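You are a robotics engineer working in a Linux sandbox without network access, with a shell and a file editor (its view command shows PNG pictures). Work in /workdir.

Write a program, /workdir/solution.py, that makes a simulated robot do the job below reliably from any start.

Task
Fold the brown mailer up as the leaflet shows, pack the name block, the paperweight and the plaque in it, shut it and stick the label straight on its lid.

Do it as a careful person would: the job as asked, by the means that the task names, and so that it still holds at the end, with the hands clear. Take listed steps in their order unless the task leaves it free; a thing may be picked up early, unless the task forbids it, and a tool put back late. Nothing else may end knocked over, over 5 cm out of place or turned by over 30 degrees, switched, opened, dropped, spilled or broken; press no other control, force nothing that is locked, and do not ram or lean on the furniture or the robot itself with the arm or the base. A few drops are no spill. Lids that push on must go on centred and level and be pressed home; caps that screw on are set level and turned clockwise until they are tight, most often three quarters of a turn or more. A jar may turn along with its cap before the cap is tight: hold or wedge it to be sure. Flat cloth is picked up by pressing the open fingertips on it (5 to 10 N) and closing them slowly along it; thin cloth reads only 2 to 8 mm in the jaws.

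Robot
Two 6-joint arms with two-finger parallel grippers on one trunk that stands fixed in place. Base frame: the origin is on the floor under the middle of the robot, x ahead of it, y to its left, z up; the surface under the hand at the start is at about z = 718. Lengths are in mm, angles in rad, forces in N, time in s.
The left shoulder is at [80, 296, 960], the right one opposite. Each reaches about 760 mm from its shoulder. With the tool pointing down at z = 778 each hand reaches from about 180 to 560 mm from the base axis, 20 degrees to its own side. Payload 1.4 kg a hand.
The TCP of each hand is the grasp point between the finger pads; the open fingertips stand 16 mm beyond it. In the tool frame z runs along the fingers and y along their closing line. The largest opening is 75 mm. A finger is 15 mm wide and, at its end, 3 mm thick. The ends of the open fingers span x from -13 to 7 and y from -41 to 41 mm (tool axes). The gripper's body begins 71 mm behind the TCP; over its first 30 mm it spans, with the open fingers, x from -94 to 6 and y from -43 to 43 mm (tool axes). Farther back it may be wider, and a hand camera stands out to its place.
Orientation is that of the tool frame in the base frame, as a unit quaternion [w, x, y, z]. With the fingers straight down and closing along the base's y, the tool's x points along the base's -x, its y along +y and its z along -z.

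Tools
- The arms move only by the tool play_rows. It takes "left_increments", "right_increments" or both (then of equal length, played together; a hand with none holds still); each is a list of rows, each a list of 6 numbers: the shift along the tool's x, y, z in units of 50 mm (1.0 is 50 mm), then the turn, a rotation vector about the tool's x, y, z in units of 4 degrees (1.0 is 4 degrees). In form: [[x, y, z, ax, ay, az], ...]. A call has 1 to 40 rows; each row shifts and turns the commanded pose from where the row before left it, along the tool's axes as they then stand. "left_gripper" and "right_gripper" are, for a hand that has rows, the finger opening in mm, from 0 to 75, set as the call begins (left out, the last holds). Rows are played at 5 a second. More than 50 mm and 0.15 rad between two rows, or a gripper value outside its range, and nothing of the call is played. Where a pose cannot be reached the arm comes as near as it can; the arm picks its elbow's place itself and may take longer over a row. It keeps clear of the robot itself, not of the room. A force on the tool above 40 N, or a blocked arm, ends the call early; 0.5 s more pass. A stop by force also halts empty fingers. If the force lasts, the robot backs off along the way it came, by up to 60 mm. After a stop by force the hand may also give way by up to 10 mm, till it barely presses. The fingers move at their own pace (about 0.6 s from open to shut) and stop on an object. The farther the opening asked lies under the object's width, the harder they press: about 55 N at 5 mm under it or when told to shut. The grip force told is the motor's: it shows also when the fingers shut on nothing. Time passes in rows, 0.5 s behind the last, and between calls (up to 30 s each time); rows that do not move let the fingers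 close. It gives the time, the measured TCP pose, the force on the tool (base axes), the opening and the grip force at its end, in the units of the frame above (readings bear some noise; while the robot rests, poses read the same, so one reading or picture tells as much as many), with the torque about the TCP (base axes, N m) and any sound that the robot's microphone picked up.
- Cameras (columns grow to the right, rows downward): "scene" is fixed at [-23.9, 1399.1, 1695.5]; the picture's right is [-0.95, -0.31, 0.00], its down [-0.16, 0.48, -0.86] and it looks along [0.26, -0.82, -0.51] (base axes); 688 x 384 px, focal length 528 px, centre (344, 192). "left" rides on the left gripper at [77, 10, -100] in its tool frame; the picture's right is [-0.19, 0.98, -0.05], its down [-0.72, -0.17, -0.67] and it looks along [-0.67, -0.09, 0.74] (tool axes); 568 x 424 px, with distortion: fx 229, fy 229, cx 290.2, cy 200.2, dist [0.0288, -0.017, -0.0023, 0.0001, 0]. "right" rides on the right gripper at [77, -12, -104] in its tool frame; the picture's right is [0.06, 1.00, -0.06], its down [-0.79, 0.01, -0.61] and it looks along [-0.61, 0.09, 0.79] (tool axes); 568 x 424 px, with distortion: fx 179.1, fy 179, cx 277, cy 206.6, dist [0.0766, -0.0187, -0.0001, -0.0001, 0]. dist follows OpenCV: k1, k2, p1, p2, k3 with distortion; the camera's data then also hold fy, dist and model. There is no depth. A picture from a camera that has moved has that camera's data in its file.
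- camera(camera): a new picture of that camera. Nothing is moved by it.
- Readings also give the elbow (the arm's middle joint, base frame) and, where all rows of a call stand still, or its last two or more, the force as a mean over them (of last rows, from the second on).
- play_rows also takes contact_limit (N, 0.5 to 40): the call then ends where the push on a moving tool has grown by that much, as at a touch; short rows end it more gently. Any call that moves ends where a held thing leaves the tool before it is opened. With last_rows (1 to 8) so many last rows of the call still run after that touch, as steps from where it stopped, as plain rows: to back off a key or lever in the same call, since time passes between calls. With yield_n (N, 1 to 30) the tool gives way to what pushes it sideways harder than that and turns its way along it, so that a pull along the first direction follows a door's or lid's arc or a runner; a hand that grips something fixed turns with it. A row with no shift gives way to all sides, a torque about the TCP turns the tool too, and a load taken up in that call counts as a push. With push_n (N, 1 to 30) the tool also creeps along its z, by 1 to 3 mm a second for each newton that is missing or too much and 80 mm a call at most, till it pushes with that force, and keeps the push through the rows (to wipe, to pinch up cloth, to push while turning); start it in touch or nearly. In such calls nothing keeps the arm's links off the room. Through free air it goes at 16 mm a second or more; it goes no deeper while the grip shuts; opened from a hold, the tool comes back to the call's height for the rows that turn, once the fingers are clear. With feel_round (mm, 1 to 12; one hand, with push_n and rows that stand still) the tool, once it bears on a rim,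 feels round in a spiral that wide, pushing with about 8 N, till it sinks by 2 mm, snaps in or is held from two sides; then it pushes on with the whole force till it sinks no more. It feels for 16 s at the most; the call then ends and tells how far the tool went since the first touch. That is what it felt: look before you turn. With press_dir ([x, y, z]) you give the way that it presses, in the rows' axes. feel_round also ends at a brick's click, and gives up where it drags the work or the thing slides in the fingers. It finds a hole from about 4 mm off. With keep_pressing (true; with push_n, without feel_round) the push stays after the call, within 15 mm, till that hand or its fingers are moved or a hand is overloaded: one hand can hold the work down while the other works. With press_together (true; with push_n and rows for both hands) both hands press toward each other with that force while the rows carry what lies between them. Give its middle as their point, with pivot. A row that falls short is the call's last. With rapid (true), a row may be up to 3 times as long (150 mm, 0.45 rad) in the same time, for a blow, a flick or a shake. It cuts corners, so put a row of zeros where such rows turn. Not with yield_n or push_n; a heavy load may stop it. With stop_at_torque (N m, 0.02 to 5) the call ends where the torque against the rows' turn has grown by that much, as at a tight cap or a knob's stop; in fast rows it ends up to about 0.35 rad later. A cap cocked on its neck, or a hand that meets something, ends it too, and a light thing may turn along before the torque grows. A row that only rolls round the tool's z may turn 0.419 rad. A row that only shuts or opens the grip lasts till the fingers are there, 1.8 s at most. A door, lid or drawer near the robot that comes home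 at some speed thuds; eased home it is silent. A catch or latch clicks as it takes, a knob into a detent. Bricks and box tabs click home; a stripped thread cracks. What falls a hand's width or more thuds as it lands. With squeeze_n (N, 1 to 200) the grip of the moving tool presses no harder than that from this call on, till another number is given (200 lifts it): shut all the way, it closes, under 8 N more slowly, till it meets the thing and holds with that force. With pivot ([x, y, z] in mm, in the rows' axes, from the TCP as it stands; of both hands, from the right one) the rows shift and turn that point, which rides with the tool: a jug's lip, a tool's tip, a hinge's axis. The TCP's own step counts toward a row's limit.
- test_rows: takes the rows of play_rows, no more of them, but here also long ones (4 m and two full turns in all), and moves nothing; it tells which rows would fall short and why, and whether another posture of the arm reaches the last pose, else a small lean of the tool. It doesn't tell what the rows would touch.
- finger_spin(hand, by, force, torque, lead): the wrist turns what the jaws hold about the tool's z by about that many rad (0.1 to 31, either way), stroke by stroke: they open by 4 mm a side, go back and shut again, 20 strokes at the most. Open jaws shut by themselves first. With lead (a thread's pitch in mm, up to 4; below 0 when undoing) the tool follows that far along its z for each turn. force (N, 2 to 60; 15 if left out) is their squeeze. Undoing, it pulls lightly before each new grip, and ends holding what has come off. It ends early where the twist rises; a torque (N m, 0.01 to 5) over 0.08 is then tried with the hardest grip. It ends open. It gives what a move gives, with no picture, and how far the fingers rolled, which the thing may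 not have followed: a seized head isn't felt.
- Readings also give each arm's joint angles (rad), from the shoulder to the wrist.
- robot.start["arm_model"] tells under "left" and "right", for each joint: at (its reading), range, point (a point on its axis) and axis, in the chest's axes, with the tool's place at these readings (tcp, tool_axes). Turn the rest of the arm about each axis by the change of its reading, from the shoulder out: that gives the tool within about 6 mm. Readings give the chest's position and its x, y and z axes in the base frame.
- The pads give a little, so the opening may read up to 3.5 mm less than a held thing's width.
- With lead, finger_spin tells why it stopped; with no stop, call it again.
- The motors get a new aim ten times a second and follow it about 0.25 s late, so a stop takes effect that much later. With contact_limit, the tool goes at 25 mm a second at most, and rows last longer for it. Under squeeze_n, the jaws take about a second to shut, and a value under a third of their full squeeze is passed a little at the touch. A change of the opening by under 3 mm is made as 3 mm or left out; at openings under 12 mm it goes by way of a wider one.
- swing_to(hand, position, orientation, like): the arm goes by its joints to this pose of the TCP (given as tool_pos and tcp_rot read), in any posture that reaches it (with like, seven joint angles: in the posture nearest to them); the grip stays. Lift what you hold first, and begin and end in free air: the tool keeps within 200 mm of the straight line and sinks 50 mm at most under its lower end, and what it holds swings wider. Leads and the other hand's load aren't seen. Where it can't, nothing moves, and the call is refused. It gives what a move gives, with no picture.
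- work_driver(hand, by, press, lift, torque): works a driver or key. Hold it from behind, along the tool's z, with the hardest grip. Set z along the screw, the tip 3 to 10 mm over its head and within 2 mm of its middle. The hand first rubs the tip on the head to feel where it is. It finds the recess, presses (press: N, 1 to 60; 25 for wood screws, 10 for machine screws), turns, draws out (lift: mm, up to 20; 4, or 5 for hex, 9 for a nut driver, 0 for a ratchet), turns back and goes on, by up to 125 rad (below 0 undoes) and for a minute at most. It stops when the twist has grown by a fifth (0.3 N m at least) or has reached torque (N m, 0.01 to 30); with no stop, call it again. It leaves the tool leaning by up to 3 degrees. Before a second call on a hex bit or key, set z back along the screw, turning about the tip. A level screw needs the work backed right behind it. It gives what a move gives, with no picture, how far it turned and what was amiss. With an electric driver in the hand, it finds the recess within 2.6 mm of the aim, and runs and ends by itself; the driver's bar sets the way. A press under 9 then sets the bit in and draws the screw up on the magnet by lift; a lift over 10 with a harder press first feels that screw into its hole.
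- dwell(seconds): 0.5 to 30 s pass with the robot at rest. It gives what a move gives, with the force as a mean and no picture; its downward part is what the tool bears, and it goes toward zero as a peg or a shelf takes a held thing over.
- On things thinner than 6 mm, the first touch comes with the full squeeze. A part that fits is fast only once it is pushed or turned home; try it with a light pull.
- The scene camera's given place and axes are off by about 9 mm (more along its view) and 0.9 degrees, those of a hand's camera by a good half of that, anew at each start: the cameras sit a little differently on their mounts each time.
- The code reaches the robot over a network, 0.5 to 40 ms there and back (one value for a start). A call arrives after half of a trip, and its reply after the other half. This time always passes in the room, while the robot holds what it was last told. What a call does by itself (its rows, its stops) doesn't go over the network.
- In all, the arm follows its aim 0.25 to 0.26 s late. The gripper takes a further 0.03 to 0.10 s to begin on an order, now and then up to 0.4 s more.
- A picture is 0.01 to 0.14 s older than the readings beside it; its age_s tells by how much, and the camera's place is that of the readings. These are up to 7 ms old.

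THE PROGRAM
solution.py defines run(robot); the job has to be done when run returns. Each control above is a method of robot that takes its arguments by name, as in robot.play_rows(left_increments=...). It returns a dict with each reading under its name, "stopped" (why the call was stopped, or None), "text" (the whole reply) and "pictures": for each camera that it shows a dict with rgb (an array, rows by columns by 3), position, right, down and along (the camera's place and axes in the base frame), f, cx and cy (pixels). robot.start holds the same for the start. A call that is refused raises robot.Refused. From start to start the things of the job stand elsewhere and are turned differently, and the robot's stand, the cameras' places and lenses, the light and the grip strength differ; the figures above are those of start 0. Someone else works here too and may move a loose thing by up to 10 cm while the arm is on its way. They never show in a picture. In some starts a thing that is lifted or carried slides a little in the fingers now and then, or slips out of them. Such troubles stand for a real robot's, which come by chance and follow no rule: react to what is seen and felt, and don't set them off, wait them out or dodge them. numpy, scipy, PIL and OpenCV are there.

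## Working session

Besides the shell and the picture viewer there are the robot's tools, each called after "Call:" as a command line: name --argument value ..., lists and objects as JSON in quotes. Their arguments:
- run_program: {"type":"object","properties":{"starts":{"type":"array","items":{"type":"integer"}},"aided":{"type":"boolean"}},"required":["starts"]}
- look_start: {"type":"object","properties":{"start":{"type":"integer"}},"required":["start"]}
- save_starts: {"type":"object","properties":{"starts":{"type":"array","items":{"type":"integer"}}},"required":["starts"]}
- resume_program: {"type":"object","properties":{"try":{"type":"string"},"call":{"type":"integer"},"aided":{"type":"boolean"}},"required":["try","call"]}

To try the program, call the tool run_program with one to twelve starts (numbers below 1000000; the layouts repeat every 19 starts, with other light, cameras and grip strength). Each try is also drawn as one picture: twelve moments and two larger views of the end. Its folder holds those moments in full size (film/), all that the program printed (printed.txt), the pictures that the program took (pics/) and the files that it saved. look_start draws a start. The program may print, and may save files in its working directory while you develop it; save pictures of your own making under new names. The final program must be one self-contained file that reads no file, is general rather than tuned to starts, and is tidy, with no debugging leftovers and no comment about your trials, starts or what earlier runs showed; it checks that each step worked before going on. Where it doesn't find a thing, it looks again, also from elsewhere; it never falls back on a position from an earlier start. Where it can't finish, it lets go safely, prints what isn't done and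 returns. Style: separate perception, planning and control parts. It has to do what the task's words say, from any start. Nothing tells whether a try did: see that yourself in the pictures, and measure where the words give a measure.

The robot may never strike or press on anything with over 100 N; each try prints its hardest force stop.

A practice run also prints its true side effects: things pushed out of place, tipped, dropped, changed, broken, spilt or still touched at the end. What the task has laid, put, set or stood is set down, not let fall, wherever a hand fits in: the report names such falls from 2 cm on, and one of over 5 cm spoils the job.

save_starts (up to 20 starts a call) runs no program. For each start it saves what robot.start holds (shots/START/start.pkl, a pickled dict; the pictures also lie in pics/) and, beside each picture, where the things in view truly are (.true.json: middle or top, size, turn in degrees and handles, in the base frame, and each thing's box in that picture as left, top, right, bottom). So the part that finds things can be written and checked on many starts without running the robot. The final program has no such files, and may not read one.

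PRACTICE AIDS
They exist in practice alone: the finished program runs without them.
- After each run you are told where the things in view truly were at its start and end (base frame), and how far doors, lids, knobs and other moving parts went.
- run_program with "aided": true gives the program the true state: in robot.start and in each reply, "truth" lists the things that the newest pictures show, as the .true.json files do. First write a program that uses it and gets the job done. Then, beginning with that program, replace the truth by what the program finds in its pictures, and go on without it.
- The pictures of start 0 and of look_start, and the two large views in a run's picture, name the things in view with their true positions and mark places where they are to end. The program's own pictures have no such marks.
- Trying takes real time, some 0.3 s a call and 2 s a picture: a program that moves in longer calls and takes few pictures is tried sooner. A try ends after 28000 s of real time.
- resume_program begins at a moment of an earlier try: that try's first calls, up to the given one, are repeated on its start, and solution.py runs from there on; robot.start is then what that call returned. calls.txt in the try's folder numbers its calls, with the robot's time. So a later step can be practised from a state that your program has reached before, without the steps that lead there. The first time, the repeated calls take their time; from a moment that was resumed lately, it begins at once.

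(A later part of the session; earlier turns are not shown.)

```bash
cd /workdir && ls && wc -l dev/*.py && cat dev/base.py dev/ctl.py
```

```text
crop.py
dev
mont.py
pics
runs
shots
show_true.py
solution.py
start0
v
   93 dev/base.py
  117 dev/ctl.py
  115 dev/est.py
   24 dev/maps.py
  114 dev/model.py
   31 dev/shape.py
  494 total
import numpy as np, cv2
from scipy.spatial.transform import Rotation as Rot
np.set_printoptions(precision=1,suppress=True,linewidth=200)
HANDS=('left','right')
def unit(v):
    v=np.asarray(v,float); return v/np.linalg.norm(v)
def frame(R=None,p=None):
    T=np.eye(4)
    if R is not None: T[:3,:3]=R
    if p is not None: T[:3,3]=p
    return T
def rot(v): return cv2.Rodrigues(np.asarray(v,float))[0]
def rotvec(R): return Rot.from_matrix(R).as_rotvec()
def inv(T): return frame(T[:3,:3].T,-T[:3,:3].T@T[:3,3])
def apply(T,p): return np.asarray(p,float)@T[:3,:3].T+T[:3,3]
def axes_zx(z,x):
    z=unit(z); x=np.asarray(x,float); x=unit(x-z*(x@z)); return np.column_stack([x,np.cross(z,x),z])
def read_pose(r,h):
    q=r[h+'_tcp_rot']; return frame(Rot.from_quat([q[1],q[2],q[3],q[0]]).as_matrix(),r[h+'_tool_pos'])
def blend(A,B,s):
    return frame(A[:3,:3]@rot(s*rotvec(A[:3,:3].T@B[:3,:3])),A[:3,3]+s*(B[:3,3]-A[:3,3]))
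def cam_pose(p): return frame(Rot.from_matrix(np.column_stack([p['right'],p['down'],p['along']])).as_matrix(),p['position'])
J=[0,1,3,4,5,6]
class Kin:
    def __init__(s,start,h):
        m=start['arm_model'][h]; c=np.array(start['chest position'])
        s.at=np.array(m['at'])[J]; s.rng=np.array(m['range'])[J]; s.pt=np.array(m['point'])[J]+c
        s.ax=np.array([unit(m['axis'][j]) for j in J])
        s.T0=frame(Rot.from_matrix(np.array(m['tool_axes']).T).as_matrix(),m['tcp']+c)
    def chain(s,q):
        R=np.eye(3); t=np.zeros(3); P=[];A=[]
        for i in range(6):
            P.append(R@s.pt[i]+t); A.append(R@s.ax[i])
            R=R@rot(s.ax[i]*(q[i]-s.at[i])); t=P[-1]-R@s.pt[i]
        return frame(R,t)@s.T0,np.array(P),np.array(A)
    def fk(s,q): return s.chain(q)[0]
    def ik(s,T,q=None,n=40):
        q=s.at.copy() if q is None else np.array(q)
        for _ in range(n):
            F,P,A=s.chain(q)
            e=np.r_[T[:3,3]-F[:3,3],200*rotvec(T[:3,:3]@F[:3,:3].T)]
            if e@e<0.01: break
            Jm=np.vstack([np.cross(A,F[:3,3]-P).T,200*A.T])
            d=np.linalg.solve(Jm.T@Jm+100*np.eye(6),Jm.T@e)
            q=np.clip(q+d*min(1,0.5/np.abs(d).max()),s.rng[:,0],s.rng[:,1])
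        return q,np.linalg.norm(e)
class Bot:
    def __init__(s,robot):
        s.robot=robot; s.r=robot.start
        s.cmd={h:read_pose(s.r,h) for h in HANDS}
    def pose(s,h): return read_pose(s.r,h)
    def go(s,left=None,right=None,step=25,turn=0.12,lg=None,rg=None,**kw):
        goals={h:(g if isinstance(g,list) else [g]) for h,g in zip(HANDS,(left,right)) if g is not None}
        n=max(len(g) for g in goals.values())
        path={h:[] for h in goals}; at={h:s.cmd[h] for h in goals}
        for i in range(n):
            to={h:g[min(i,len(g)-1)] for h,g in goals.items()}
            k=1
            for h in goals:
                D=inv(at[h])@to[h]
                k=max(k,int(np.ceil(np.linalg.norm(D[:3,3])/step)),int(np.ceil(np.linalg.norm(rotvec(D[:3,:3]))/turn)))
            for h in goals: path[h]+=[blend(at[h],to[h],(j+1)/k) for j in range(k)]
            at=to
        N=len(next(iter(path.values())))
        for a in range(0,N,40):
            args=dict(kw)
            for h in goals:
                rows=[]
                for T in path[h][a:a+40]:
                    D=inv(s.cmd[h])@T; s.cmd[h]=T
                    rows.append([float(x) for x in np.r_[D[:3,3]/50,np.degrees(rotvec(D[:3,:3]))/4]])
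                args[h+'_increments']=rows
            if lg is not None: args['left_gripper']=lg
            if rg is not None: args['right_gripper']=rg
            s.r=s.robot.play_rows(**args)
            if s.r['stopped']:
                print('STOP',s.r['stopped'])
                for h in goals: s.cmd[h]=s.pose(h)
                break
        return s.r
class View:
    def __init__(s,p,T=None):
        s.rgb=np.asarray(p['rgb']); s.T=cam_pose(p) if T is None else T
        s.K=np.array([[p['f'],0,p['cx']],[0,p.get('fy',p['f']),p['cy']],[0,0,1.]]); s.dist=np.array(p.get('dist',[0]*5),float)
    def project(s,P,T=None):
        c=apply(inv(s.T if T is None else T),P); z=np.maximum(c[...,2],1e-3); x=c[...,0]/z; y=c[...,1]/z
        r2=x*x+y*y; k1,k2,p1,p2,k3=s.dist; ok=(r2<4)
        r2=np.minimum(r2,4); g=1+r2*(k1+r2*(k2+r2*k3))
        u=s.K[0,0]*(x*g+2*p1*x*y+p2*(r2+2*x*x))+s.K[0,2]; v=s.K[1,1]*(y*g+p1*(r2+2*y*y)+2*p2*x*y)+s.K[1,2]
        return np.where(ok[...,None],np.stack([u,v],-1),-1e3)
    def sample(s,P,img=None):
        uv=s.project(P).astype(np.float32)
        return cv2.remap(s.rgb if img is None else img,uv[...,0],uv[...,1],cv2.INTER_CUBIC)
import pickle,os
from shape import *
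SHORT={'front wall':'front','back wall':'back','lid':'lid','tuck flap':'tuck'}
for a,b in (('left','L'),('right','R')):
    for u,w in {'front ear':'fear','back ear':'bear','lid wing':'wing','outer wall':'outer','wall top':'top','inner wall':'inner'}.items(): SHORT[a+' '+u]=w+b
END=np.array([1,0,16.]); GIVE=1/np.array([330,320,250,15.5,15.5,15.5])
def hand(p,z,x,at=END):
    R=axes_zx(z,x); return frame(R,np.asarray(p,float)-R@np.asarray(at,float))
class Ctl:
    def __init__(s,robot):
        s.robot=robot; s.r=robot.start; s.e=Est(robot.start); s.n=0; s.truth={}; s.pics=[]
        s.cmd={h:read_pose(s.r,h) for h in HANDS}; s.note(s.r); s.want={h:None for h in HANDS}
    def __getstate__(s): return {k:v for k,v in s.__dict__.items() if k not in('robot','pics')}
    @staticmethod
    def load(robot,path):
        s=pickle.load(open('/workdir/runs/'+path+'.pkl','rb')); s.robot=robot; s.pics=[]; return s
    def mark(s,name): pickle.dump(s,open(name+'.pkl','wb')); print('MARK',name,s.n)
    def note(s,r):
        if 'truth' in r: s.truth={SHORT.get(t['name'][13:],t['name']):t for t in r['truth']}
    def call(s,name,**kw):
        s.n+=1; r=getattr(s.robot,name)(**kw); s.note(r)
        if 'clock' in r: s.r=r
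        for l in r['text'].split('\n'):
            if not l.startswith(('clock','left_','right_','chest','taken','left joints','right joints')): print('   >',s.n,l[:230])
        return r
    def q(s,h): return np.array(s.r[h+'_joint angles'])[J]
    def pose(s,h): return s.e.tool(h,s.r)
    def aim(s,h):
        T=read_pose(s.r,h); U=s.pose(h); C=s.cmd[h]
        return frame(U[:3,:3]@T[:3,:3].T@C[:3,:3],C[:3,3]+U[:3,3]-T[:3,3])
    def shot(s,h):
        p=s.call('camera',camera=h)['pictures'][h]
        os.makedirs('obs',exist_ok=True); pickle.dump((h,s.r,p,s.e,s.truth),open('obs/%03d_%s.pkl'%(s.n,h),'wb'))
        return p
    def look(s,h,**kw): return s.e.see_box(h,s.r,s.shot(h),**kw)
    def go(s,left=None,right=None,step=25,turn=0.12,lg=None,rg=None,hold=0,**kw):
        if not hasattr(s,'goal'): s.goal={h:(s.pose(h),np.zeros(3)) for h in HANDS}
        goals={h:[k if isinstance(k,tuple) else (k,np.zeros(3)) for k in (g if isinstance(g,list) else [g])] for h,g in zip(HANDS,(left,right)) if g is not None}
        for h,g in zip(HANDS,(lg,rg)):
            if g is not None and h not in goals: goals[h]=[s.goal[h]]
        n=max(len(g) for g in goals.values())
        path={h:[] for h in goals}; load={h:[] for h in goals}; at=dict(s.goal)
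        for i in range(n+hold):
            to={h:g[min(i,len(g)-1)] for h,g in goals.items()}; k=1
            for h in goals:
                D=inv(at[h][0])@to[h][0]
                k=max(k,int(np.ceil(np.linalg.norm(D[:3,3])/step)),int(np.ceil(np.linalg.norm(rotvec(D[:3,:3]))/turn+np.linalg.norm(to[h][1]-at[h][1])/8)))
            for h in goals:
                path[h]+=[blend(at[h][0],to[h][0],(j+1)/k) for j in range(k)]
                load[h]+=[at[h][1]+(to[h][1]-at[h][1])*(j+1)/k for j in range(k)]
            at=to
        s.goal.update(at)
        gp={h:s.r[h+'_finger_gap'] if g is None else g for h,g in zip(HANDS,(lg,rg))}
        N=len(next(iter(path.values()))); PP={h:path.get(h) or [s.pose(h)]*N for h in HANDS}
        d=[hands_gap(a,gp['left'],b,gp['right']) for a,b in zip(PP['left'],PP['right'])]
        if min(d)<10: print('   HANDS near',round(min(d)),np.argmin(d),N)
        for h in goals:
            q=s.q(h); worst=0
            for i,T in enumerate(path[h]):
                path[h][i],q,err=s.e.to_reading(h,T,q)
                if err>worst: worst,qw=err,q
                if load[h][i].any():
                    U,P,A=s.e.kin[h].chain(q); dq=GIVE*(np.cross(A,apply(U,END)-P)@load[h][i]/1000)
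                    path[h][i]=path[h][i]@inv(U)@s.e.kin[h].fk(q+dq)
            if worst>2: print('   UNREACHABLE',h,round(worst,1),np.round(qw,2).tolist())
        N=len(next(iter(path.values())))
        for a in range(0,N,40):
            args=dict(kw)
            for h in goals:
                rows=[]
                for T in path[h][a:a+40]:
                    D=inv(s.cmd[h])@T; s.cmd[h]=T
                    rows.append([float(x) for x in np.r_[D[:3,3]/50,np.degrees(rotvec(D[:3,:3]))/4]])
                args[h+'_increments']=rows
            if lg is not None: args['left_gripper']=lg
            if rg is not None: args['right_gripper']=rg
            r=s.call('play_rows',**args)
            if r['stopped'] or 'short' in r['text']:
                for h in goals: s.cmd[h]=read_pose(r,h); s.goal[h]=(s.pose(h),np.zeros(3))
                s.fails=getattr(s,'fails',0)+1
                if s.fails>1: raise RuntimeError('stopped')
                return False
        return True
    def true_box(s):
        m=s.truth['brown mailer']; return frame(rot([0,0,m['yaw']*DEG]),m['centre'])
    def say(s,tag,hs=HANDS,M=None):
        M=s.e.box() if M is None else M; I=inv(M); o=f'{s.n} {tag}:'
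        for h in ([hs] if isinstance(hs,str) else hs):
            p=apply(I@s.pose(h),END); o+=f" {h[0]}{p} d{apply(I@s.goal[h][0],END)-p} F{(I[:3,:3]@s.r[h+'_ft_force']).round(0)} g{s.r[h+'_finger_gap']:.0f}"
        m=s.truth.get('brown mailer')
        if m: o+=f" box{apply(I,m['centre']).round(0)} {m['yaw']:.0f} t{m['tilt']}"
        o+=' '+' '.join(f"{k}={t['now']:.0f}" for k,t in s.truth.items() if abs(t.get('now',0))>=1)
        print(' '.join(o.replace('. ',' ').replace('.]',']').split()).replace('[ ','[').replace(' ]',']'))
DOWN=axes_zx([0,0,-1],[-1,0,0])
def calibrate_aided(c):
    st=c.robot.start; m=c.truth['brown mailer']; e=c.e
    e.forget(BOX,m['centre']+[0,0,m['yaw']],[.5,.5,.3,.01,.01,.3])
    for h in HANDS: print(e.see_tips(h,st,st['pictures'][h]),e.see_box(h,st,st['pictures'][h]))
    M=e.box(); ctr=M[:3,3]
    for dx,dy,dz,tx,ty,rz in [(0,130,130,0,0,.6),(60,140,90,-.5,-.2,-.5),(40,110,100,-.3,-.6,.2),(-20,150,70,-.6,.1,0),(100,120,70,-.2,-.2,-.9)]:
        g={h:frame(rot([k*tx,ty,0])@rot([0,0,k*rz])@DOWN,ctr+[dx,k*dy,dz]) for h,k in zip(HANDS,(1,-1))}
        c.go(**g,hold=1); print([c.look(h) for h in HANDS])
def about(p,axis,deg):
    R=rot(unit(axis)*deg*DEG); return frame(R,np.asarray(p)-R@p)

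def sync(c,show=False):
    """aided: take the mailer's state from the truth"""
    m=c.truth.get('brown mailer')
    if m: c.e.x[44:46]=m['centre'][:2]; c.e.x[49]=m['yaw']
    for i,n in enumerate(HINGES):
        if n in c.truth: c.e.x[ANG.start+i]=c.truth[n]['now']
    return c.e.box()
def lean(az,a):
    """tool z when the wrist leans by a toward azimuth az"""
    return [-np.sin(a*DEG)*np.cos(az*DEG),-np.sin(a*DEG)*np.sin(az*DEG),-np.cos(a*DEG)]
def dirn(az): return np.array([np.cos(az*DEG),np.sin(az*DEG),0])
def up(T,z): return frame(p=[0,0,z])@T
```

```bash
cd /workdir && cat dev/model.py dev/est.py dev/shape.py && cat solution.py
```

```text
from base import *
from scipy.special import ndtr
HALF=1.5
def mirror(P): return [(-x,y) for x,y in P[::-1]]
def both(P): return list(P)+mirror(P)
def make_panels():
    # name: (parent, point on crease, outward direction, outline counter-clockwise)
    P={'floor':(None,None,None,both([(88,-53.5),(88,53.5)])),
       'front':('floor',(0,-53.5),(0,-1),both([(4,-97),(8,-99.5),(10.5,-103.5),(11,-107.5),(85,-107.5),(85,-53.5)])),
       'back':('floor',(0,53.5),(0,1),both([(85,53.5),(85,108.5),(77,108.5)])),
       'lid':('back',(0,108.5),(0,1),both([(77,108.5),(77,204),(77,212),(72.5,212)])),
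       'tuck':('lid',(0,212),(0,1),both([(72.5,212),(71.7,240),(69,249.7),(62.2,257),(52,260.5)]))}
    ear=[(85,56.5),(130,56.5),(133.5,59.5),(133.5,90.6),(109,104),(85,106)]
    side={'fear':('front',(85,-80),[(x,-y) for x,y in ear[::-1]]),
          'bear':('back',(85,80),ear),
          'wing':('lid',(77,160),[(77,110),(84,112),(96,119.3),(108,130.7),(122.3,154.5),(122.3,189),(77,205)]),
          'outer':('floor',(88,0),[(88,-54.5),(143,-54.5),(143,-50.5),(143,50.5),(143,54.5),(88,54.5)]),
          'top':('outer',(143,0),[(143,-50.5),(150,-50.5),(150,50.5),(143,50.5)]),
          'inner':('top',(150,0),[(150,-50.5),(202,-47.5),(202,-36),(204.5,-34),(204.5,-20),(202,-18),(202,18),(204.5,20),(204.5,34),(202,36),(202,47.5),(150,50.5)])}
    for n,(par,c,o) in side.items():
        for s,k in (('R',1),('L',-1)):
            P[n+s]=(par+s if par in side else par,(k*c[0],c[1]),(k,0),o if k>0 else mirror(o))
    return P
PAN=make_panels(); NAMES=list(PAN)
SLOTS=[[(k*x,m*y) for x,y in [(78.5,16),(78.5,38),(83.5,38),(83.5,16)]][::k*m] for k in (1,-1) for m in (1,-1)]
def panel_frames(M,ang):
    F={}
    for n,(par,c,d,o) in PAN.items():
        if par is None: F[n]=M; continue
        a=ang.get(n,0)
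        if a==0: F[n]=F[par]; continue
        R=rot(np.array([d[1],-d[0],0])*np.radians(a)); c=np.r_[c,0]
        F[n]=F[par]@frame(R,c-R@c)
    return F
def masks():
    out={}
    for n,v in PAN.items():
        m=np.zeros((800,880),np.uint8); cv2.fillPoly(m,[np.round((np.array(v[3])+[220,120])*2).astype(np.int32)],1); out[n]=m>0
    return out
MASK=masks()
def inside(n,p):
    i=np.clip(np.round((p[...,:2]+[220,120])*2),0,[879,799]).astype(int); return MASK[n][i[...,1],i[...,0]]
def edge_samples(step=5):
    E=[]
    for k,n in enumerate(NAMES):
        for o in [PAN[n][3]]+(SLOTS if n=='floor' else []):
            o=np.array(o,float)
            for a,b in zip(o,np.roll(o,-1,0)):
                L=np.linalg.norm(b-a)
                if L<7: continue
                t=(b-a)/L; nrm=np.array([t[1],-t[0]]); m=max(1,int((L-5)/step))
                for s in (np.arange(m)-(m-1)/2)*step+L/2:
                    p=a+t*s
                    crease=any(inside(q,p+nrm*1.0) for q in NAMES if q!=n)
                    near=any(inside(q,p+nrm*d) for q in NAMES for d in (4,7))
                    E.append([k,p[0],p[1],nrm[0],nrm[1],crease,near])
    return np.array(E)
EDGES=edge_samples()
def measure(view,uv,nr,w,reach,sigma=1.0,half=4):
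    """offset (px along nr) of the best edge, and its strength"""
    s=np.arange(-reach-half,reach+half+0.01,0.5); H=4*half+1
    g=(uv[:,None]+nr[:,None]*(s[None,:,None]+w[:,None,None]/2)).astype(np.float32)
    prof=cv2.remap(view.rgb,g[...,0],g[...,1],cv2.INTER_LINEAR).astype(np.float32)
    t=np.stack([-nr[:,1],nr[:,0]],-1)[:,None].astype(np.float32)
    for d in (-1,1): prof+=cv2.remap(view.rgb,(g+d*t)[...,0],(g+d*t)[...,1],cv2.INTER_LINEAR)
    prof/=3
    x=np.linspace(-half,half,H)[None]+w[:,None]/2
    face=ndtr(-x/sigma); out=ndtr((x-w[:,None])/sigma)
    B=np.stack([face+0.4*(1-face-out),out],-1)
    W=np.lib.stride_tricks.sliding_window_view(prof,H,1) # N,O,3,H
    coef=np.einsum('nkh,noch->nock',np.linalg.pinv(B),W)
    res=((W-np.einsum('nhk,nock->noch',B,coef))**2).mean((2,3))
    var=W.var(3).mean(2)
    a=np.maximum(coef[...,0],0)+8; b=np.maximum(coef[...,1],0)+8
    ca=np.log(a[...,0]/a[...,2]); cb=np.log(b[...,0]/b[...,2])
    ok=(ca-cb>0.12)&(a[...,0]>60)&(b.mean(-1)>0.5*a.mean(-1))&(cb<0.4)&(cb>-0.4)
    sc=np.where(ok,(var+2)/(res+2+0.02*var),0)
    i=sc.argmax(1); N=np.arange(len(i)); j=np.clip(i,1,sc.shape[1]-2)
    q=(res+2)/(var+2); l,c,r=q[N,j-1],q[N,j],q[N,j+1]
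    off=-reach+0.5*(j+np.clip(0.5*(l-r)/np.maximum(l-2*c+r,1e-9),-1,1))
    return off,np.where(i==j,sc[N,i],0)
def fit_flat(view,M,reaches=(20,12,6,3,3)):
    E=EDGES[(EDGES[:,5]==0)&(EDGES[:,6]==0)]
    P=apply(M,np.c_[E[:,1:3],np.full(len(E),HALF)]); Nn=np.c_[E[:,3:5],np.zeros(len(E))]@M[:3,:3].T; Z=M[:3,2]
    h,wd=view.rgb.shape[:2]
    for reach in reaches:
        uv=view.project(P); vis=(uv[:,0]>6)&(uv[:,0]<wd-7)&(uv[:,1]>6)&(uv[:,1]<h-7)
        if vis.sum()<30: return None
        p=P[vis];n=Nn[vis];uv=uv[vis]
        t=view.project(p+np.cross(Z,n))-uv; t/=np.linalg.norm(t,axis=1)[:,None]; nr=np.c_[t[:,1],-t[:,0]]
        sc=((view.project(p+n)-uv)*nr).sum(1); nr*=np.sign(sc)[:,None]
        w=np.maximum(((view.project(p-2*HALF*Z)-uv)*nr).sum(1),0)
        off,q=measure(view,uv,nr,w,reach); g=q>3
        if g.sum()<25: return None
        tgt=uv+nr*off[:,None]
        for it in range(8):
            def f(x): return ((view.project(p[g],view.T@frame(rot(x[3:]/200),x[:3]))-tgt[g])*nr[g]).sum(1)
            r=f(np.zeros(6)); Jm=np.stack([(f(np.eye(6)[k]*.1)-r)/.1 for k in range(6)],1)
            c=max(0.5,reach*0.5*0.75**it); wt=1/(1+(r/c)**2)**2
            A=Jm.T@(wt[:,None]*Jm); x=-np.linalg.solve(A+0.01*np.eye(6),Jm.T@(wt*r))
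            view.T=view.T@frame(rot(x[3:]/200),x[:3])
    return dict(n=int((abs(r)<1).sum()),vis=int(vis.sum()),rms=float(np.sqrt(np.mean(r[abs(r)<1]**2))),A=A,p=p[g],tgt=tgt[g],nr=nr[g],r=r,idx=np.where(vis)[0][g],mm=-r/abs(sc[g]),w=w[g])
def find_tip(view,gap,side):
    """view.T in the tool frame; returns the tip's pixel"""
    Y,Z=np.meshgrid(np.arange(-22,22,.25)+side*(gap/2+1),np.arange(-12,36,.25))
    P=np.dstack([0*Y+5,Y,Z]); g=cv2.GaussianBlur(view.sample(P).astype(np.float32).mean(-1),(0,0),1)
    dark=np.percentile(g[:40],5); back=cv2.morphologyEx(cv2.GaussianBlur(g,(0,0),3),cv2.MORPH_CLOSE,np.ones((1,101)))
    if np.percentile(back[60:],10)<dark+45: return None
    n,lab=cv2.connectedComponents((g<(dark+back)/2).astype(np.uint8))
    if not lab[20].any(): return None
    m=lab==np.bincount(lab[20][lab[20]>0]).argmax(); rows=np.where(m.sum(1)>=3)[0]; k=rows.max()
    if k>len(g)-8 or not 8<m[k-12].sum()<36: return None
    ks=np.arange(k-20,k-3); c=[Y[0][m[i]].mean() for i in ks]
    return view.project(np.array([5,np.polyval(np.polyfit(ks,c,1),k),Z[k,0]]))
from model import *
DEG=np.pi/180
HINGES=NAMES[1:]
def chain_of(n):
    return [] if PAN[n][0] is None else [n]+chain_of(PAN[n][0])
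UNDER=np.array([[h in chain_of(n) for h in HINGES] for n in NAMES])
# per arm: 6 joint offsets, 4 sag, 3 base shift, 3 base turn, 3 mount shift, 3 mount turn
ARM_MEAN=np.r_[np.zeros(6),.03,.15,.4,.6,np.zeros(12)]
ARM_SD=np.r_[.7,1,1,1.7,1.7,1.7,.05,.1,.2,.3,5,5,5,.8,1,.5,4.5,4.5,5.5,.6,.6,.6]
ARM={'left':slice(0,22),'right':slice(22,44)}
BOX=slice(44,50); ANG=slice(50,66); JIT=slice(66,72); NX=72
JIT_SD=np.r_[.35,.35,.35,.12,.12,.12]
TIP=np.array([5.1,1.7,15.7])
class Est:
    def __init__(s,start):
        s.kin={h:Kin(start,h) for h in HANDS}
        s.mount={h:inv(read_pose(start,h))@cam_pose(start['pictures'][h]) for h in HANDS}
        s.x=np.zeros(NX); sd=np.full(NX,1e-3)
        for h in HANDS: s.x[ARM[h]]=ARM_MEAN; sd[ARM[h]]=ARM_SD
        s.P=np.diag(sd**2)
    def forget(s,idx,val,sd):
        idx=np.arange(NX)[idx]
        if val is not None: s.x[idx]=val
        s.P[idx,:]=0; s.P[:,idx]=0; s.P[idx,idx]=np.square(sd)
    def loosen(s,xy=5,yaw=3):
        s.P[BOX,BOX]+=np.diag(np.square([xy,xy,0,0,0,yaw]))
    def box(s,x=None):
        b=(s.x if x is None else x)[BOX]; return frame(rot(np.r_[b[3:5],0]*DEG)@rot([0,0,b[5]*DEG]),b[:3])
    def angles(s,x=None): return dict(zip(HINGES,(s.x if x is None else x)[ANG]))
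    def twists(s,h,q):
        F,P,A=s.kin[h].chain(q); tcp=F[:3,3]
        pts=np.array([(P[1]+P[2])/2,(P[2]+P[3])/2,P[4],P[5],apply(F,[-44,0,-110])]); w=9.8e-3*np.array([1.3,1,.4,.35,.7])
        g=np.array([np.cross(w[j-1:]@(pts[j-1:]-P[j]),[0,0,-1])@A[j] for j in range(1,5)])
        Jm=np.c_[np.cross(A,tcp-P),A]*DEG; I=np.eye(3)
        return np.vstack([Jm,Jm[1:5]*g[:,None],np.c_[I,0*I],np.c_[np.cross(I,tcp-P[0]),I]*DEG])
    def tool(s,h,r,x=None):
        T=read_pose(r,h); e=(s.x if x is None else x)[ARM[h]][:16]@s.twists(h,np.array(r[h+'_joint angles'])[J])
        return frame(rot(e[3:])@T[:3,:3],T[:3,3]+e[:3])
    def to_reading(s,h,T,q):
        U=T
        for _ in range(2):
            q,err=s.kin[h].ik(U,q); e=s.x[ARM[h]][:16]@s.twists(h,q)
            U=frame(rot(-e[3:])@T[:3,:3],T[:3,3]-e[:3])
        return U,q,err
    def cam_mount(s,h,x=None):
        m=(s.x if x is None else x)[ARM[h]][16:]; C=s.mount[h]
        return frame(rot(m[3:]*DEG)@C[:3,:3],C[:3,3]+m[:3])
    def camera(s,h,r,x=None):
        x=s.x if x is None else x; T=s.tool(h,r,x); j=x[JIT]
        return frame(rot(j[3:]*DEG)@T[:3,:3],T[:3,3]+j[:3])@s.cam_mount(h,x)
    def see_tips(s,h,r,pic):
        v=View(pic,s.cam_mount(h)); g=r[h+'_finger_gap']; n=0
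        for k in (-1,1):
            v.T=s.cam_mount(h); uv=find_tip(v,g,k)
            if uv is None: continue
            p=np.array([TIP[0],k*(g/2+TIP[1]),TIP[2]]); x=s.x.copy()
            for _ in range(3):
                f=lambda x:v.project(p,s.cam_mount(h,x))
                H=np.zeros((2,NX))
                for i in range(ARM[h].start+16,ARM[h].stop): H[:,i]=(f(x+.1*np.eye(NX)[i])-f(x))/.1
                S=H@s.P@H.T+.5**2*np.eye(2); G=s.P@H.T@np.linalg.inv(S); e=uv-f(x)+H@(x-s.x)
                x=s.x+G@e
            if e@np.linalg.solve(S,e)<20: s.x=x; s.P=s.P-G@H@s.P; n+=1
        return n
    def edge_points(s,x,E,face):
        F=panel_frames(s.box(x),s.angles(x)); Fs=np.array([F[n] for n in NAMES])[E[:,0].astype(int)]
        P=np.einsum('nij,nj->ni',Fs[:,:3],np.c_[E[:,1:3],face*HALF,np.ones(len(E))])
        return F,P,np.einsum('nij,nj->ni',Fs[:,:3,:2],E[:,3:5]),Fs[:,:3,2]
    def jacobian(s,h,r,x,F,P,k,g):
        T=s.tool(h,r,x); tcp=T[:3,3]; c=s.camera(h,r,x)[:3,3]
        H=np.zeros((len(P),NX)); tw=-np.c_[g,np.cross(P-tcp,g)]
        H[:,ARM[h]]=np.c_[tw@s.twists(h,np.array(r[h+'_joint angles'])[J]).T,-g@T[:3,:3],-np.cross(P-c,g)@T[:3,:3]*DEG]
        H[:,JIT]=tw*[1,1,1,DEG,DEG,DEG]
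        H[:,BOX]=np.c_[g,np.cross(P-x[BOX][:3],g)*DEG]
        for i,n in enumerate(HINGES):
            _,c,d,_=PAN[n]
            H[:,ANG.start+i]=UNDER[k,i]*(np.cross(P-apply(F[n],[c[0],c[1],0]),g)@(F[n][:3,:3]@[d[1],-d[0],0]))*DEG
        return H
    def see_box(s,h,r,pic,reaches=(20,12,6,3,3),least=25):
        s.forget(JIT,0,JIT_SD); x=s.x.copy(); v=View(pic); hh,wd=v.rgb.shape[:2]; Pi=np.linalg.inv(s.P)
        E0=EDGES[EDGES[:,5]==0]
        for reach in reaches:
            v.T=s.camera(h,r,x); c=v.T[:3,3]
            F,P,N,Z=s.edge_points(x,E0,np.zeros(len(E0))); face=np.sign(((c-P)*Z).sum(1)); Z=Z*face[:,None]; P=P+HALF*Z
            uv=v.project(P); vis=(uv[:,0]>6)&(uv[:,0]<wd-7)&(uv[:,1]>6)&(uv[:,1]<hh-7)
            for d in (4,7):
                for n in NAMES:
                    I=inv(F[n]); a=apply(I,c); b=apply(I,P+d*N)-a; t=-a[2]/(b[:,2]+1e-9)
                    vis&=~((t>0)&inside(n,a+b*t[:,None])&(E0[:,0]!=NAMES.index(n)))
            if vis.sum()<least: return 0
            E,P,N,Z,uv,face=E0[vis],P[vis],N[vis],Z[vis],uv[vis],face[vis]
            t=v.project(P+np.cross(Z,N))-uv; t/=np.linalg.norm(t,axis=1)[:,None]; nr=np.c_[t[:,1],-t[:,0]]
            nr*=np.sign(((v.project(P+N)-uv)*nr).sum(1))[:,None]
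            w=np.maximum(((v.project(P-2*HALF*Z)-uv)*nr).sum(1),0)
            off,q=measure(v,uv,nr,w,reach); ok=q>3
            if ok.sum()<least: return 0
            tgt=(uv+nr*off[:,None])[ok]; E,nr,face=E[ok],nr[ok],face[ok]
            for it in range(6):
                v.T=s.camera(h,r,x); F,P,_,_=s.edge_points(x,E,face); uv=v.project(P)
                e=((uv-tgt)*nr).sum(1); g=np.stack([((v.project(P+.1*a)-uv)*nr).sum(1)/.1 for a in np.eye(3)],1)
                H=s.jacobian(h,r,x,F,P,E[:,0].astype(int),g)
                wt=1/(1+(e/max(.7,reach*.5*.7**it))**2)**2/.6**2
                A=Pi+H.T@(wt[:,None]*H)
                x=x-np.linalg.solve(A,H.T@(wt*e)+Pi@(x-s.x))
        n=int((abs(e)<1).sum()); s.last=(tgt,e)
        if n<least or n<.6*len(e): return 0
        s.x=x; s.P=np.linalg.inv(A)
        return n
def draw(e,h,r,pic,k=2):
    v=View(pic,e.camera(h,r)); im=cv2.resize(v.rgb,None,fx=k,fy=k,interpolation=cv2.INTER_CUBIC)
    F=panel_frames(e.box(),e.angles())
    for n in NAMES:
        o=np.array(PAN[n][3],float); o=np.concatenate([np.linspace(a,b,max(2,int(np.linalg.norm(b-a)/4))) for a,b in zip(o,np.roll(o,-1,0))])
        for p in v.project(apply(F[n],np.c_[o,0*o[:,0]])): cv2.circle(im,tuple(np.round((p+.5)*k-.5).astype(int).tolist()),1,(0,0,255),-1)
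    return im
from est import *
# finger sections: z, least x, thickness
FINGER=np.array([(-71,-94,23),(-50,-92,21),(-40,-62,17),(-25,-40,11),(-10,-25,6),(5,-13,3.5),(16,-4,2.5)])
BLOCKS=np.array([[(-94,-45,-101),(6,45,-71)],[(-74,-30,-185),(-14,30,-101)],[(-94,-22,-130),(-70,22,-101)],[(70,-22,-120),(98,22,-92)],[(-14,-12,-122),(70,12,-100)]],float)
def box_dist(p,lo,hi):
    d=np.maximum(lo-p,p-hi); return np.linalg.norm(np.maximum(d,0),axis=-1)+np.minimum(d.max(-1),0)
def hand_dist(p,gap):
    z=p[...,2]; x0=np.interp(z,FINGER[:,0],FINGER[:,1]); t=np.interp(z,FINGER[:,0],FINGER[:,2]); y=abs(p[...,1])-gap/2
    d=np.stack([np.maximum(.7*(x0-p[...,0]),p[...,0]-6),np.maximum(-y,y-t),np.maximum(z-16,-71-z)],-1)
    out=np.linalg.norm(np.maximum(d,0),axis=-1)+np.minimum(d.max(-1),0)
    for lo,hi in BLOCKS: out=np.minimum(out,box_dist(p,lo,hi))
    return out
def hand_points(gap):
    P=[(x,k*(gap/2+t),z) for z,x0,t in FINGER for x in np.linspace(x0,6,2+int(-x0/30)) for k in (-1,1)]
    for lo,hi in BLOCKS:
        g=[np.linspace(a,b,2+int((b-a)/35)) for a,b in zip(lo,hi)]
        P+=[p for p in np.stack(np.meshgrid(*g),-1).reshape(-1,3) if ((p==lo)|(p==hi)).sum()>=2]
    return np.array(P,float)
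def panel_points(step=6):
    out={}
    for n in NAMES:
        o=np.array(PAN[n][3],float); g=np.stack(np.meshgrid(*[np.arange(a+step/2,b,step) for a,b in zip(o.min(0),o.max(0))]),-1).reshape(-1,2)
        e=np.concatenate([np.linspace(a,b,2+int(np.linalg.norm(b-a)/3)) for a,b in zip(o,np.roll(o,-1,0))]); g=np.vstack([g[inside(n,g)],e]); out[n]=np.c_[g,0*g[:,0]]
    return out
PPTS=panel_points()
def panel_gaps(T,gap,ang,M=np.eye(4),under=8):
    F=panel_frames(M,ang); d={n:hand_dist(apply(inv(T)@F[n],PPTS[n]),gap).min()-1.5 for n in NAMES}
    d['table']=apply(inv(M)@T,hand_points(gap)[hand_points(gap)[:,2]<0])[:,2].min()+1.5
    return {n:int(round(v)) for n,v in d.items() if v<under}
def hands_gap(A,ga,B,gb):
    return min(hand_dist(apply(inv(A)@B,hand_points(gb)),ga).min(),hand_dist(apply(inv(B)@A,hand_points(ga)),gb).min())
import sys,time; sys.path.insert(0,'/workdir/dev')
from ctl import *
import io,contextlib
def run(robot):
    c=Ctl(robot)
    with contextlib.redirect_stdout(io.StringIO()): calibrate_aided(c)
    M=c.e.box(); Z=np.array([0,0,1.]); X=[1,0,0]; Y=M[:3,1]
    R=lambda p:M@hand(p,lean(90,20),X); pin=lambda f:(R([35,20,1.3]),-24*Z-f*Y)
    g=40; at=[1,g/2,16]; pre=15
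    c.go(right=[R([35,20,40]),R([35,20,6]),R([35,20,1.3]),pin(0)],left=M@hand([35,-125,50],-Z,X),lg=g,rg=0); c.mark('pin')
    L=lambda p,a=16:M@hand(p,lean(-90,a),X,at)
    pt=lambda f,r=54:[35,-53.5-r*np.cos(f*DEG)-1.5*np.sin(f*DEG),r*np.sin(f*DEG)-1.5*np.cos(f*DEG)]
    def st(tag):
        p=apply(inv(M)@c.pose('left'),at); F=M[:3,:3].T@c.r['left_ft_force']; a=c.truth['front']['now']
        print(tag,p[1:],'a',a,'rel',(p-pt(a))[1:],F[1:].round(0))
    nrm=lambda f:Y*np.sin(f*DEG)+Z*np.cos(f*DEG)
    c.go(left=[L([35,-114,20]),L([35,-112,6]),L([35,-111,0]),(L([35,-110.5,-1.5]),-4*Z)])
    c.go(left=(L([35,-107.5,-1.5]),pre*Y-4*Z),right=pin(7),hold=1); st('push')
    P=lambda f:(L(pt(f)),Y*np.interp(f,[18,35,50],[pre,9,6])+Z*np.interp(f,[0,8,20],[0,2,0]))
    c.go(left=[P(f) for f in np.linspace(0,50,11)[1:]],right=[pin(np.interp(f,[18,50],[7,2])) for f in np.linspace(0,50,11)[1:]]); st('f50')
    if c.truth['front']['now']<15: return
    Q=lambda f:(L(pt(f,np.interp(f,[50,80],[54,42])),np.interp(f,[50,140],[16,25])),5*nrm(f))
    for fs in ([60,70,80],[90,100],[110,120,130],[140],[148]):
        c.go(left=[Q(f) for f in fs]); st('f%d'%fs[-1])
    c.call('dwell',seconds=3)
    c.go(left=[L(pt(f,44),25) for f in range(140,49,-15)]); c.say('off')
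    c.mark('a')
```

View /workdir/start0/pics/000_scene.png

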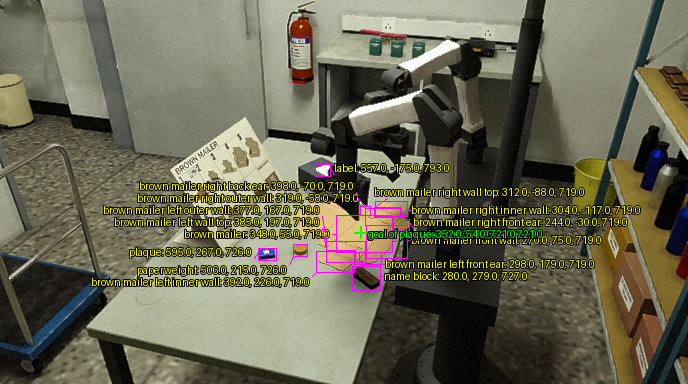

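```bash
cd /workdir && cat dev/maps.py && python dev/maps.py && ls runs | tail -20 && ls runs/029_start8 runs/029_start8/film && cat shots/0/pics/*scene*.true.json | head -c 5000
```

```text
import sys,pickle,json,glob; sys.path.insert(0,'/workdir/dev')
from model import *
def things(s):
    T={}
    for f in glob.glob(f'/workdir/shots/{s}/pics/*.true.json'):
        d=json.load(open(f)); d=d if isinstance(d,list) else d.get('things',d)
        for t in d: T[t['name']]=t
    return T
if __name__=='__main__':
    ims=[]
    for s in range(19):
        st=pickle.load(open(f'/workdir/shots/{s}/start.pkl','rb')); T=things(s); m=T['brown mailer']; z=m['centre'][2]
        X,Y=np.meshgrid(np.arange(800,50,-3.5),np.arange(600,-520,-3.5),indexing='ij'); P=np.dstack([X,Y,0*X+z])
        im=View(st['pictures']['scene']).sample(P)
        for h in HANDS:
            a=View(st['pictures'][h]).sample(P); k=(a.mean(-1)>70)&(np.linalg.norm(P-st['pictures'][h]['position'],axis=-1)<520); im[k]=a[k]
        px=lambda p:(int((600-p[1])/3.5),int((800-p[0])/3.5))
        M=frame(rot([0,0,-np.pi/2]),[350,0,0])
        for n in NAMES: cv2.polylines(im,[np.array([px(p) for p in apply(M,np.c_[PAN[n][3],np.zeros(len(PAN[n][3]))])])],True,(0,0,255),1)
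        for n,t in T.items():
            if not n.startswith('brown') and 'centre' in t: cv2.circle(im,px(t['centre']),7,(255,0,0),1)
        cv2.putText(im,str(s),(2,14),0,.5,(255,0,0),2); ims.append(im)
    ims.append(0*im)
    cv2.imwrite('/workdir/v/a.png',np.vstack([np.hstack(ims[i:i+4]) for i in range(0,20,4)])[...,::-1])
017_start0
018_start0
019_start0
019_start1
019_start3
019_start5
020_start0
021_start0
022_start8
023_start8
024_start8
025_start8
026_start0
027_start27
027_start46
027_start8
028_start8
029_start27
029_start46
029_start8
runs/029_start8:
calls.txt
film
film.png
obs
pics
pin.pkl
printed.txt
solution.py

runs/029_start8/film:
00_0s.png
01_0s.png
02_6s.png
03_6s.png
04_11s.png
05_11s.png
06_18s.png
07_18s.png
08_24s.png
09_24s.png
10_24s.png
11_24s.png
{"time_s": 0.0, "things": [{"name": "brown mailer", "centre": [348.0, 55.0, 719.0], "size": [176.0, 107.0, 3.0], "yaw": -104.0, "tilt": 0, "foot_top_z": [718.0, 721.0], "box": [336, 215, 392, 252]}, {"name": "name block", "centre": [280.0, 279.0, 727.0], "size": [86.0, 34.0, 18.0], "yaw": -32.0, "tilt": 0, "foot_top_z": [718.0, 736.0], "box": [352, 266, 380, 290]}, {"name": "brown mailer inside", "top": [352.0, 54.0, 721.0], "size": [132.0, 80.0], "yaw": -104.0}, {"name": "paperweight", "centre": [506.0, 215.0, 726.0], "size": [42.0, 42.0, 16.0], "yaw": 172.0, "tilt": 0, "foot_top_z": [718.0, 734.0], "box": [293, 244, 307, 256]}, {"name": "plaque", "centre": [595.0, 267.0, 726.0], "size": [50.0, 34.0, 16.0], "yaw": -151.0, "tilt": 0, "foot_top_z": [718.0, 734.0], "box": [258, 248, 276, 260]}, {"name": "label", "centre": [557.0, -175.0, 793.0], "size": [60.0, 80.0, 0.0], "yaw": -118.0, "tilt": 0, "foot_top_z": [792.0, 794.0], "box": [315, 164, 330, 176]}, {"name": "brown mailer left front ear", "centre":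 [298.0, 179.0, 719.0], "handles": [[306.0, 196.0, 719.0]], "moves": "turns", "axis": [0.97, -0.25, 0.0], "pivot": [290.0, 157.0, 719.0], "now": -0.0, "shut_open": [90.0, 0.0], "box": [359, 252, 381, 264]}, {"name": "brown mailer left inner wall", "centre": [392.0, 226.0, 719.0], "handles": [[397.0, 245.0, 719.0]], "moves": "turns", "axis": [0.97, -0.25, 0.0], "pivot": [385.0, 200.0, 719.0], "now": 0.0, "shut_open": [90.0, 0.0], "box": [316, 251, 354, 272]}, {"name": "brown mailer left wall top", "centre": [385.0, 197.0, 719.0], "moves": "turns", "axis": [0.97, -0.25, 0.0], "pivot": [384.0, 193.0, 719.0], "now": 0.0, "shut_open": [90.0, 0.0], "box": [326, 250, 355, 262]}, {"name": "brown mailer left outer wall", "centre": [377.0, 167.0, 719.0], "moves": "turns", "axis": [0.97, -0.25, 0.0], "pivot": [370.0, 140.0, 719.0], "now": -0.0, "shut_open": [90.0, 0.0], "box": [326, 241, 365, 262]}, {"name": "brown mailer right front ear", "centre": [244.0, -30.0, 719.0], "handles": [[243.0, -49.0, 719.0]], "moves": "turns", "axis": [-0.97, 0.25, 0.0], "pivot": [248.0, -7.0, 719.0], "now": -0.0, "shut_open": [90.0, 0.0], "box": [393, 219, 409, 230]}, {"name": "brown mailer right outer wall", "centre": [319.0, -58.0, 719.0], "moves": "turns", "axis": [-0.97, 0.25, 0.0], "pivot": [326.0, -31.0, 719.0], "now": -0.0, "shut_open": [90.0, 0.0], "box": [365, 208, 401, 225]}, {"name": "brown mailer right wall top", "centre": [312.0, -88.0, 719.0], "moves": "turns", "axis": [-0.97, 0.25, 0.0], "pivot": [312.0, -84.0, 719.0], "now": 0.0, "shut_open": [90.0, 0.0], "box": [374, 207, 400, 217]}, {"name": "brown mailer right inner wall", "centre": [304.0, -117.0, 719.0], "handles": [[299.0, -136.0, 719.0]], "moves": "turns", "axis": [-0.97, 0.25, 0.0], "pivot": [311.0, -91.0, 719.0], "now": 0.0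, "shut_open": [90.0, 0.0], "box": [375, 201, 407, 216]}, {"name": "brown mailer front wall", "centre": [270.0, 75.0, 719.0], "moves": "turns", "axis": [0.25, 0.97, 0.0], "pivot": [296.0, 68.0, 719.0], "now": 0.0, "shut_open": [90.0, 0.0], "box": [366, 225, 407, 258]}, {"name": "brown mailer right back ear", "centre": [398.0, -70.0, 719.0], "handles": [[390.0, -87.0, 719.0]], "moves": "turns", "axis": [-0.97, 0.25, 0.0], "pivot": [406.0, -48.0, 719.0], "now": 0.0, "shut_open": [90.0, 0.0], "box": [360, 206, 370, 215]}]}
```

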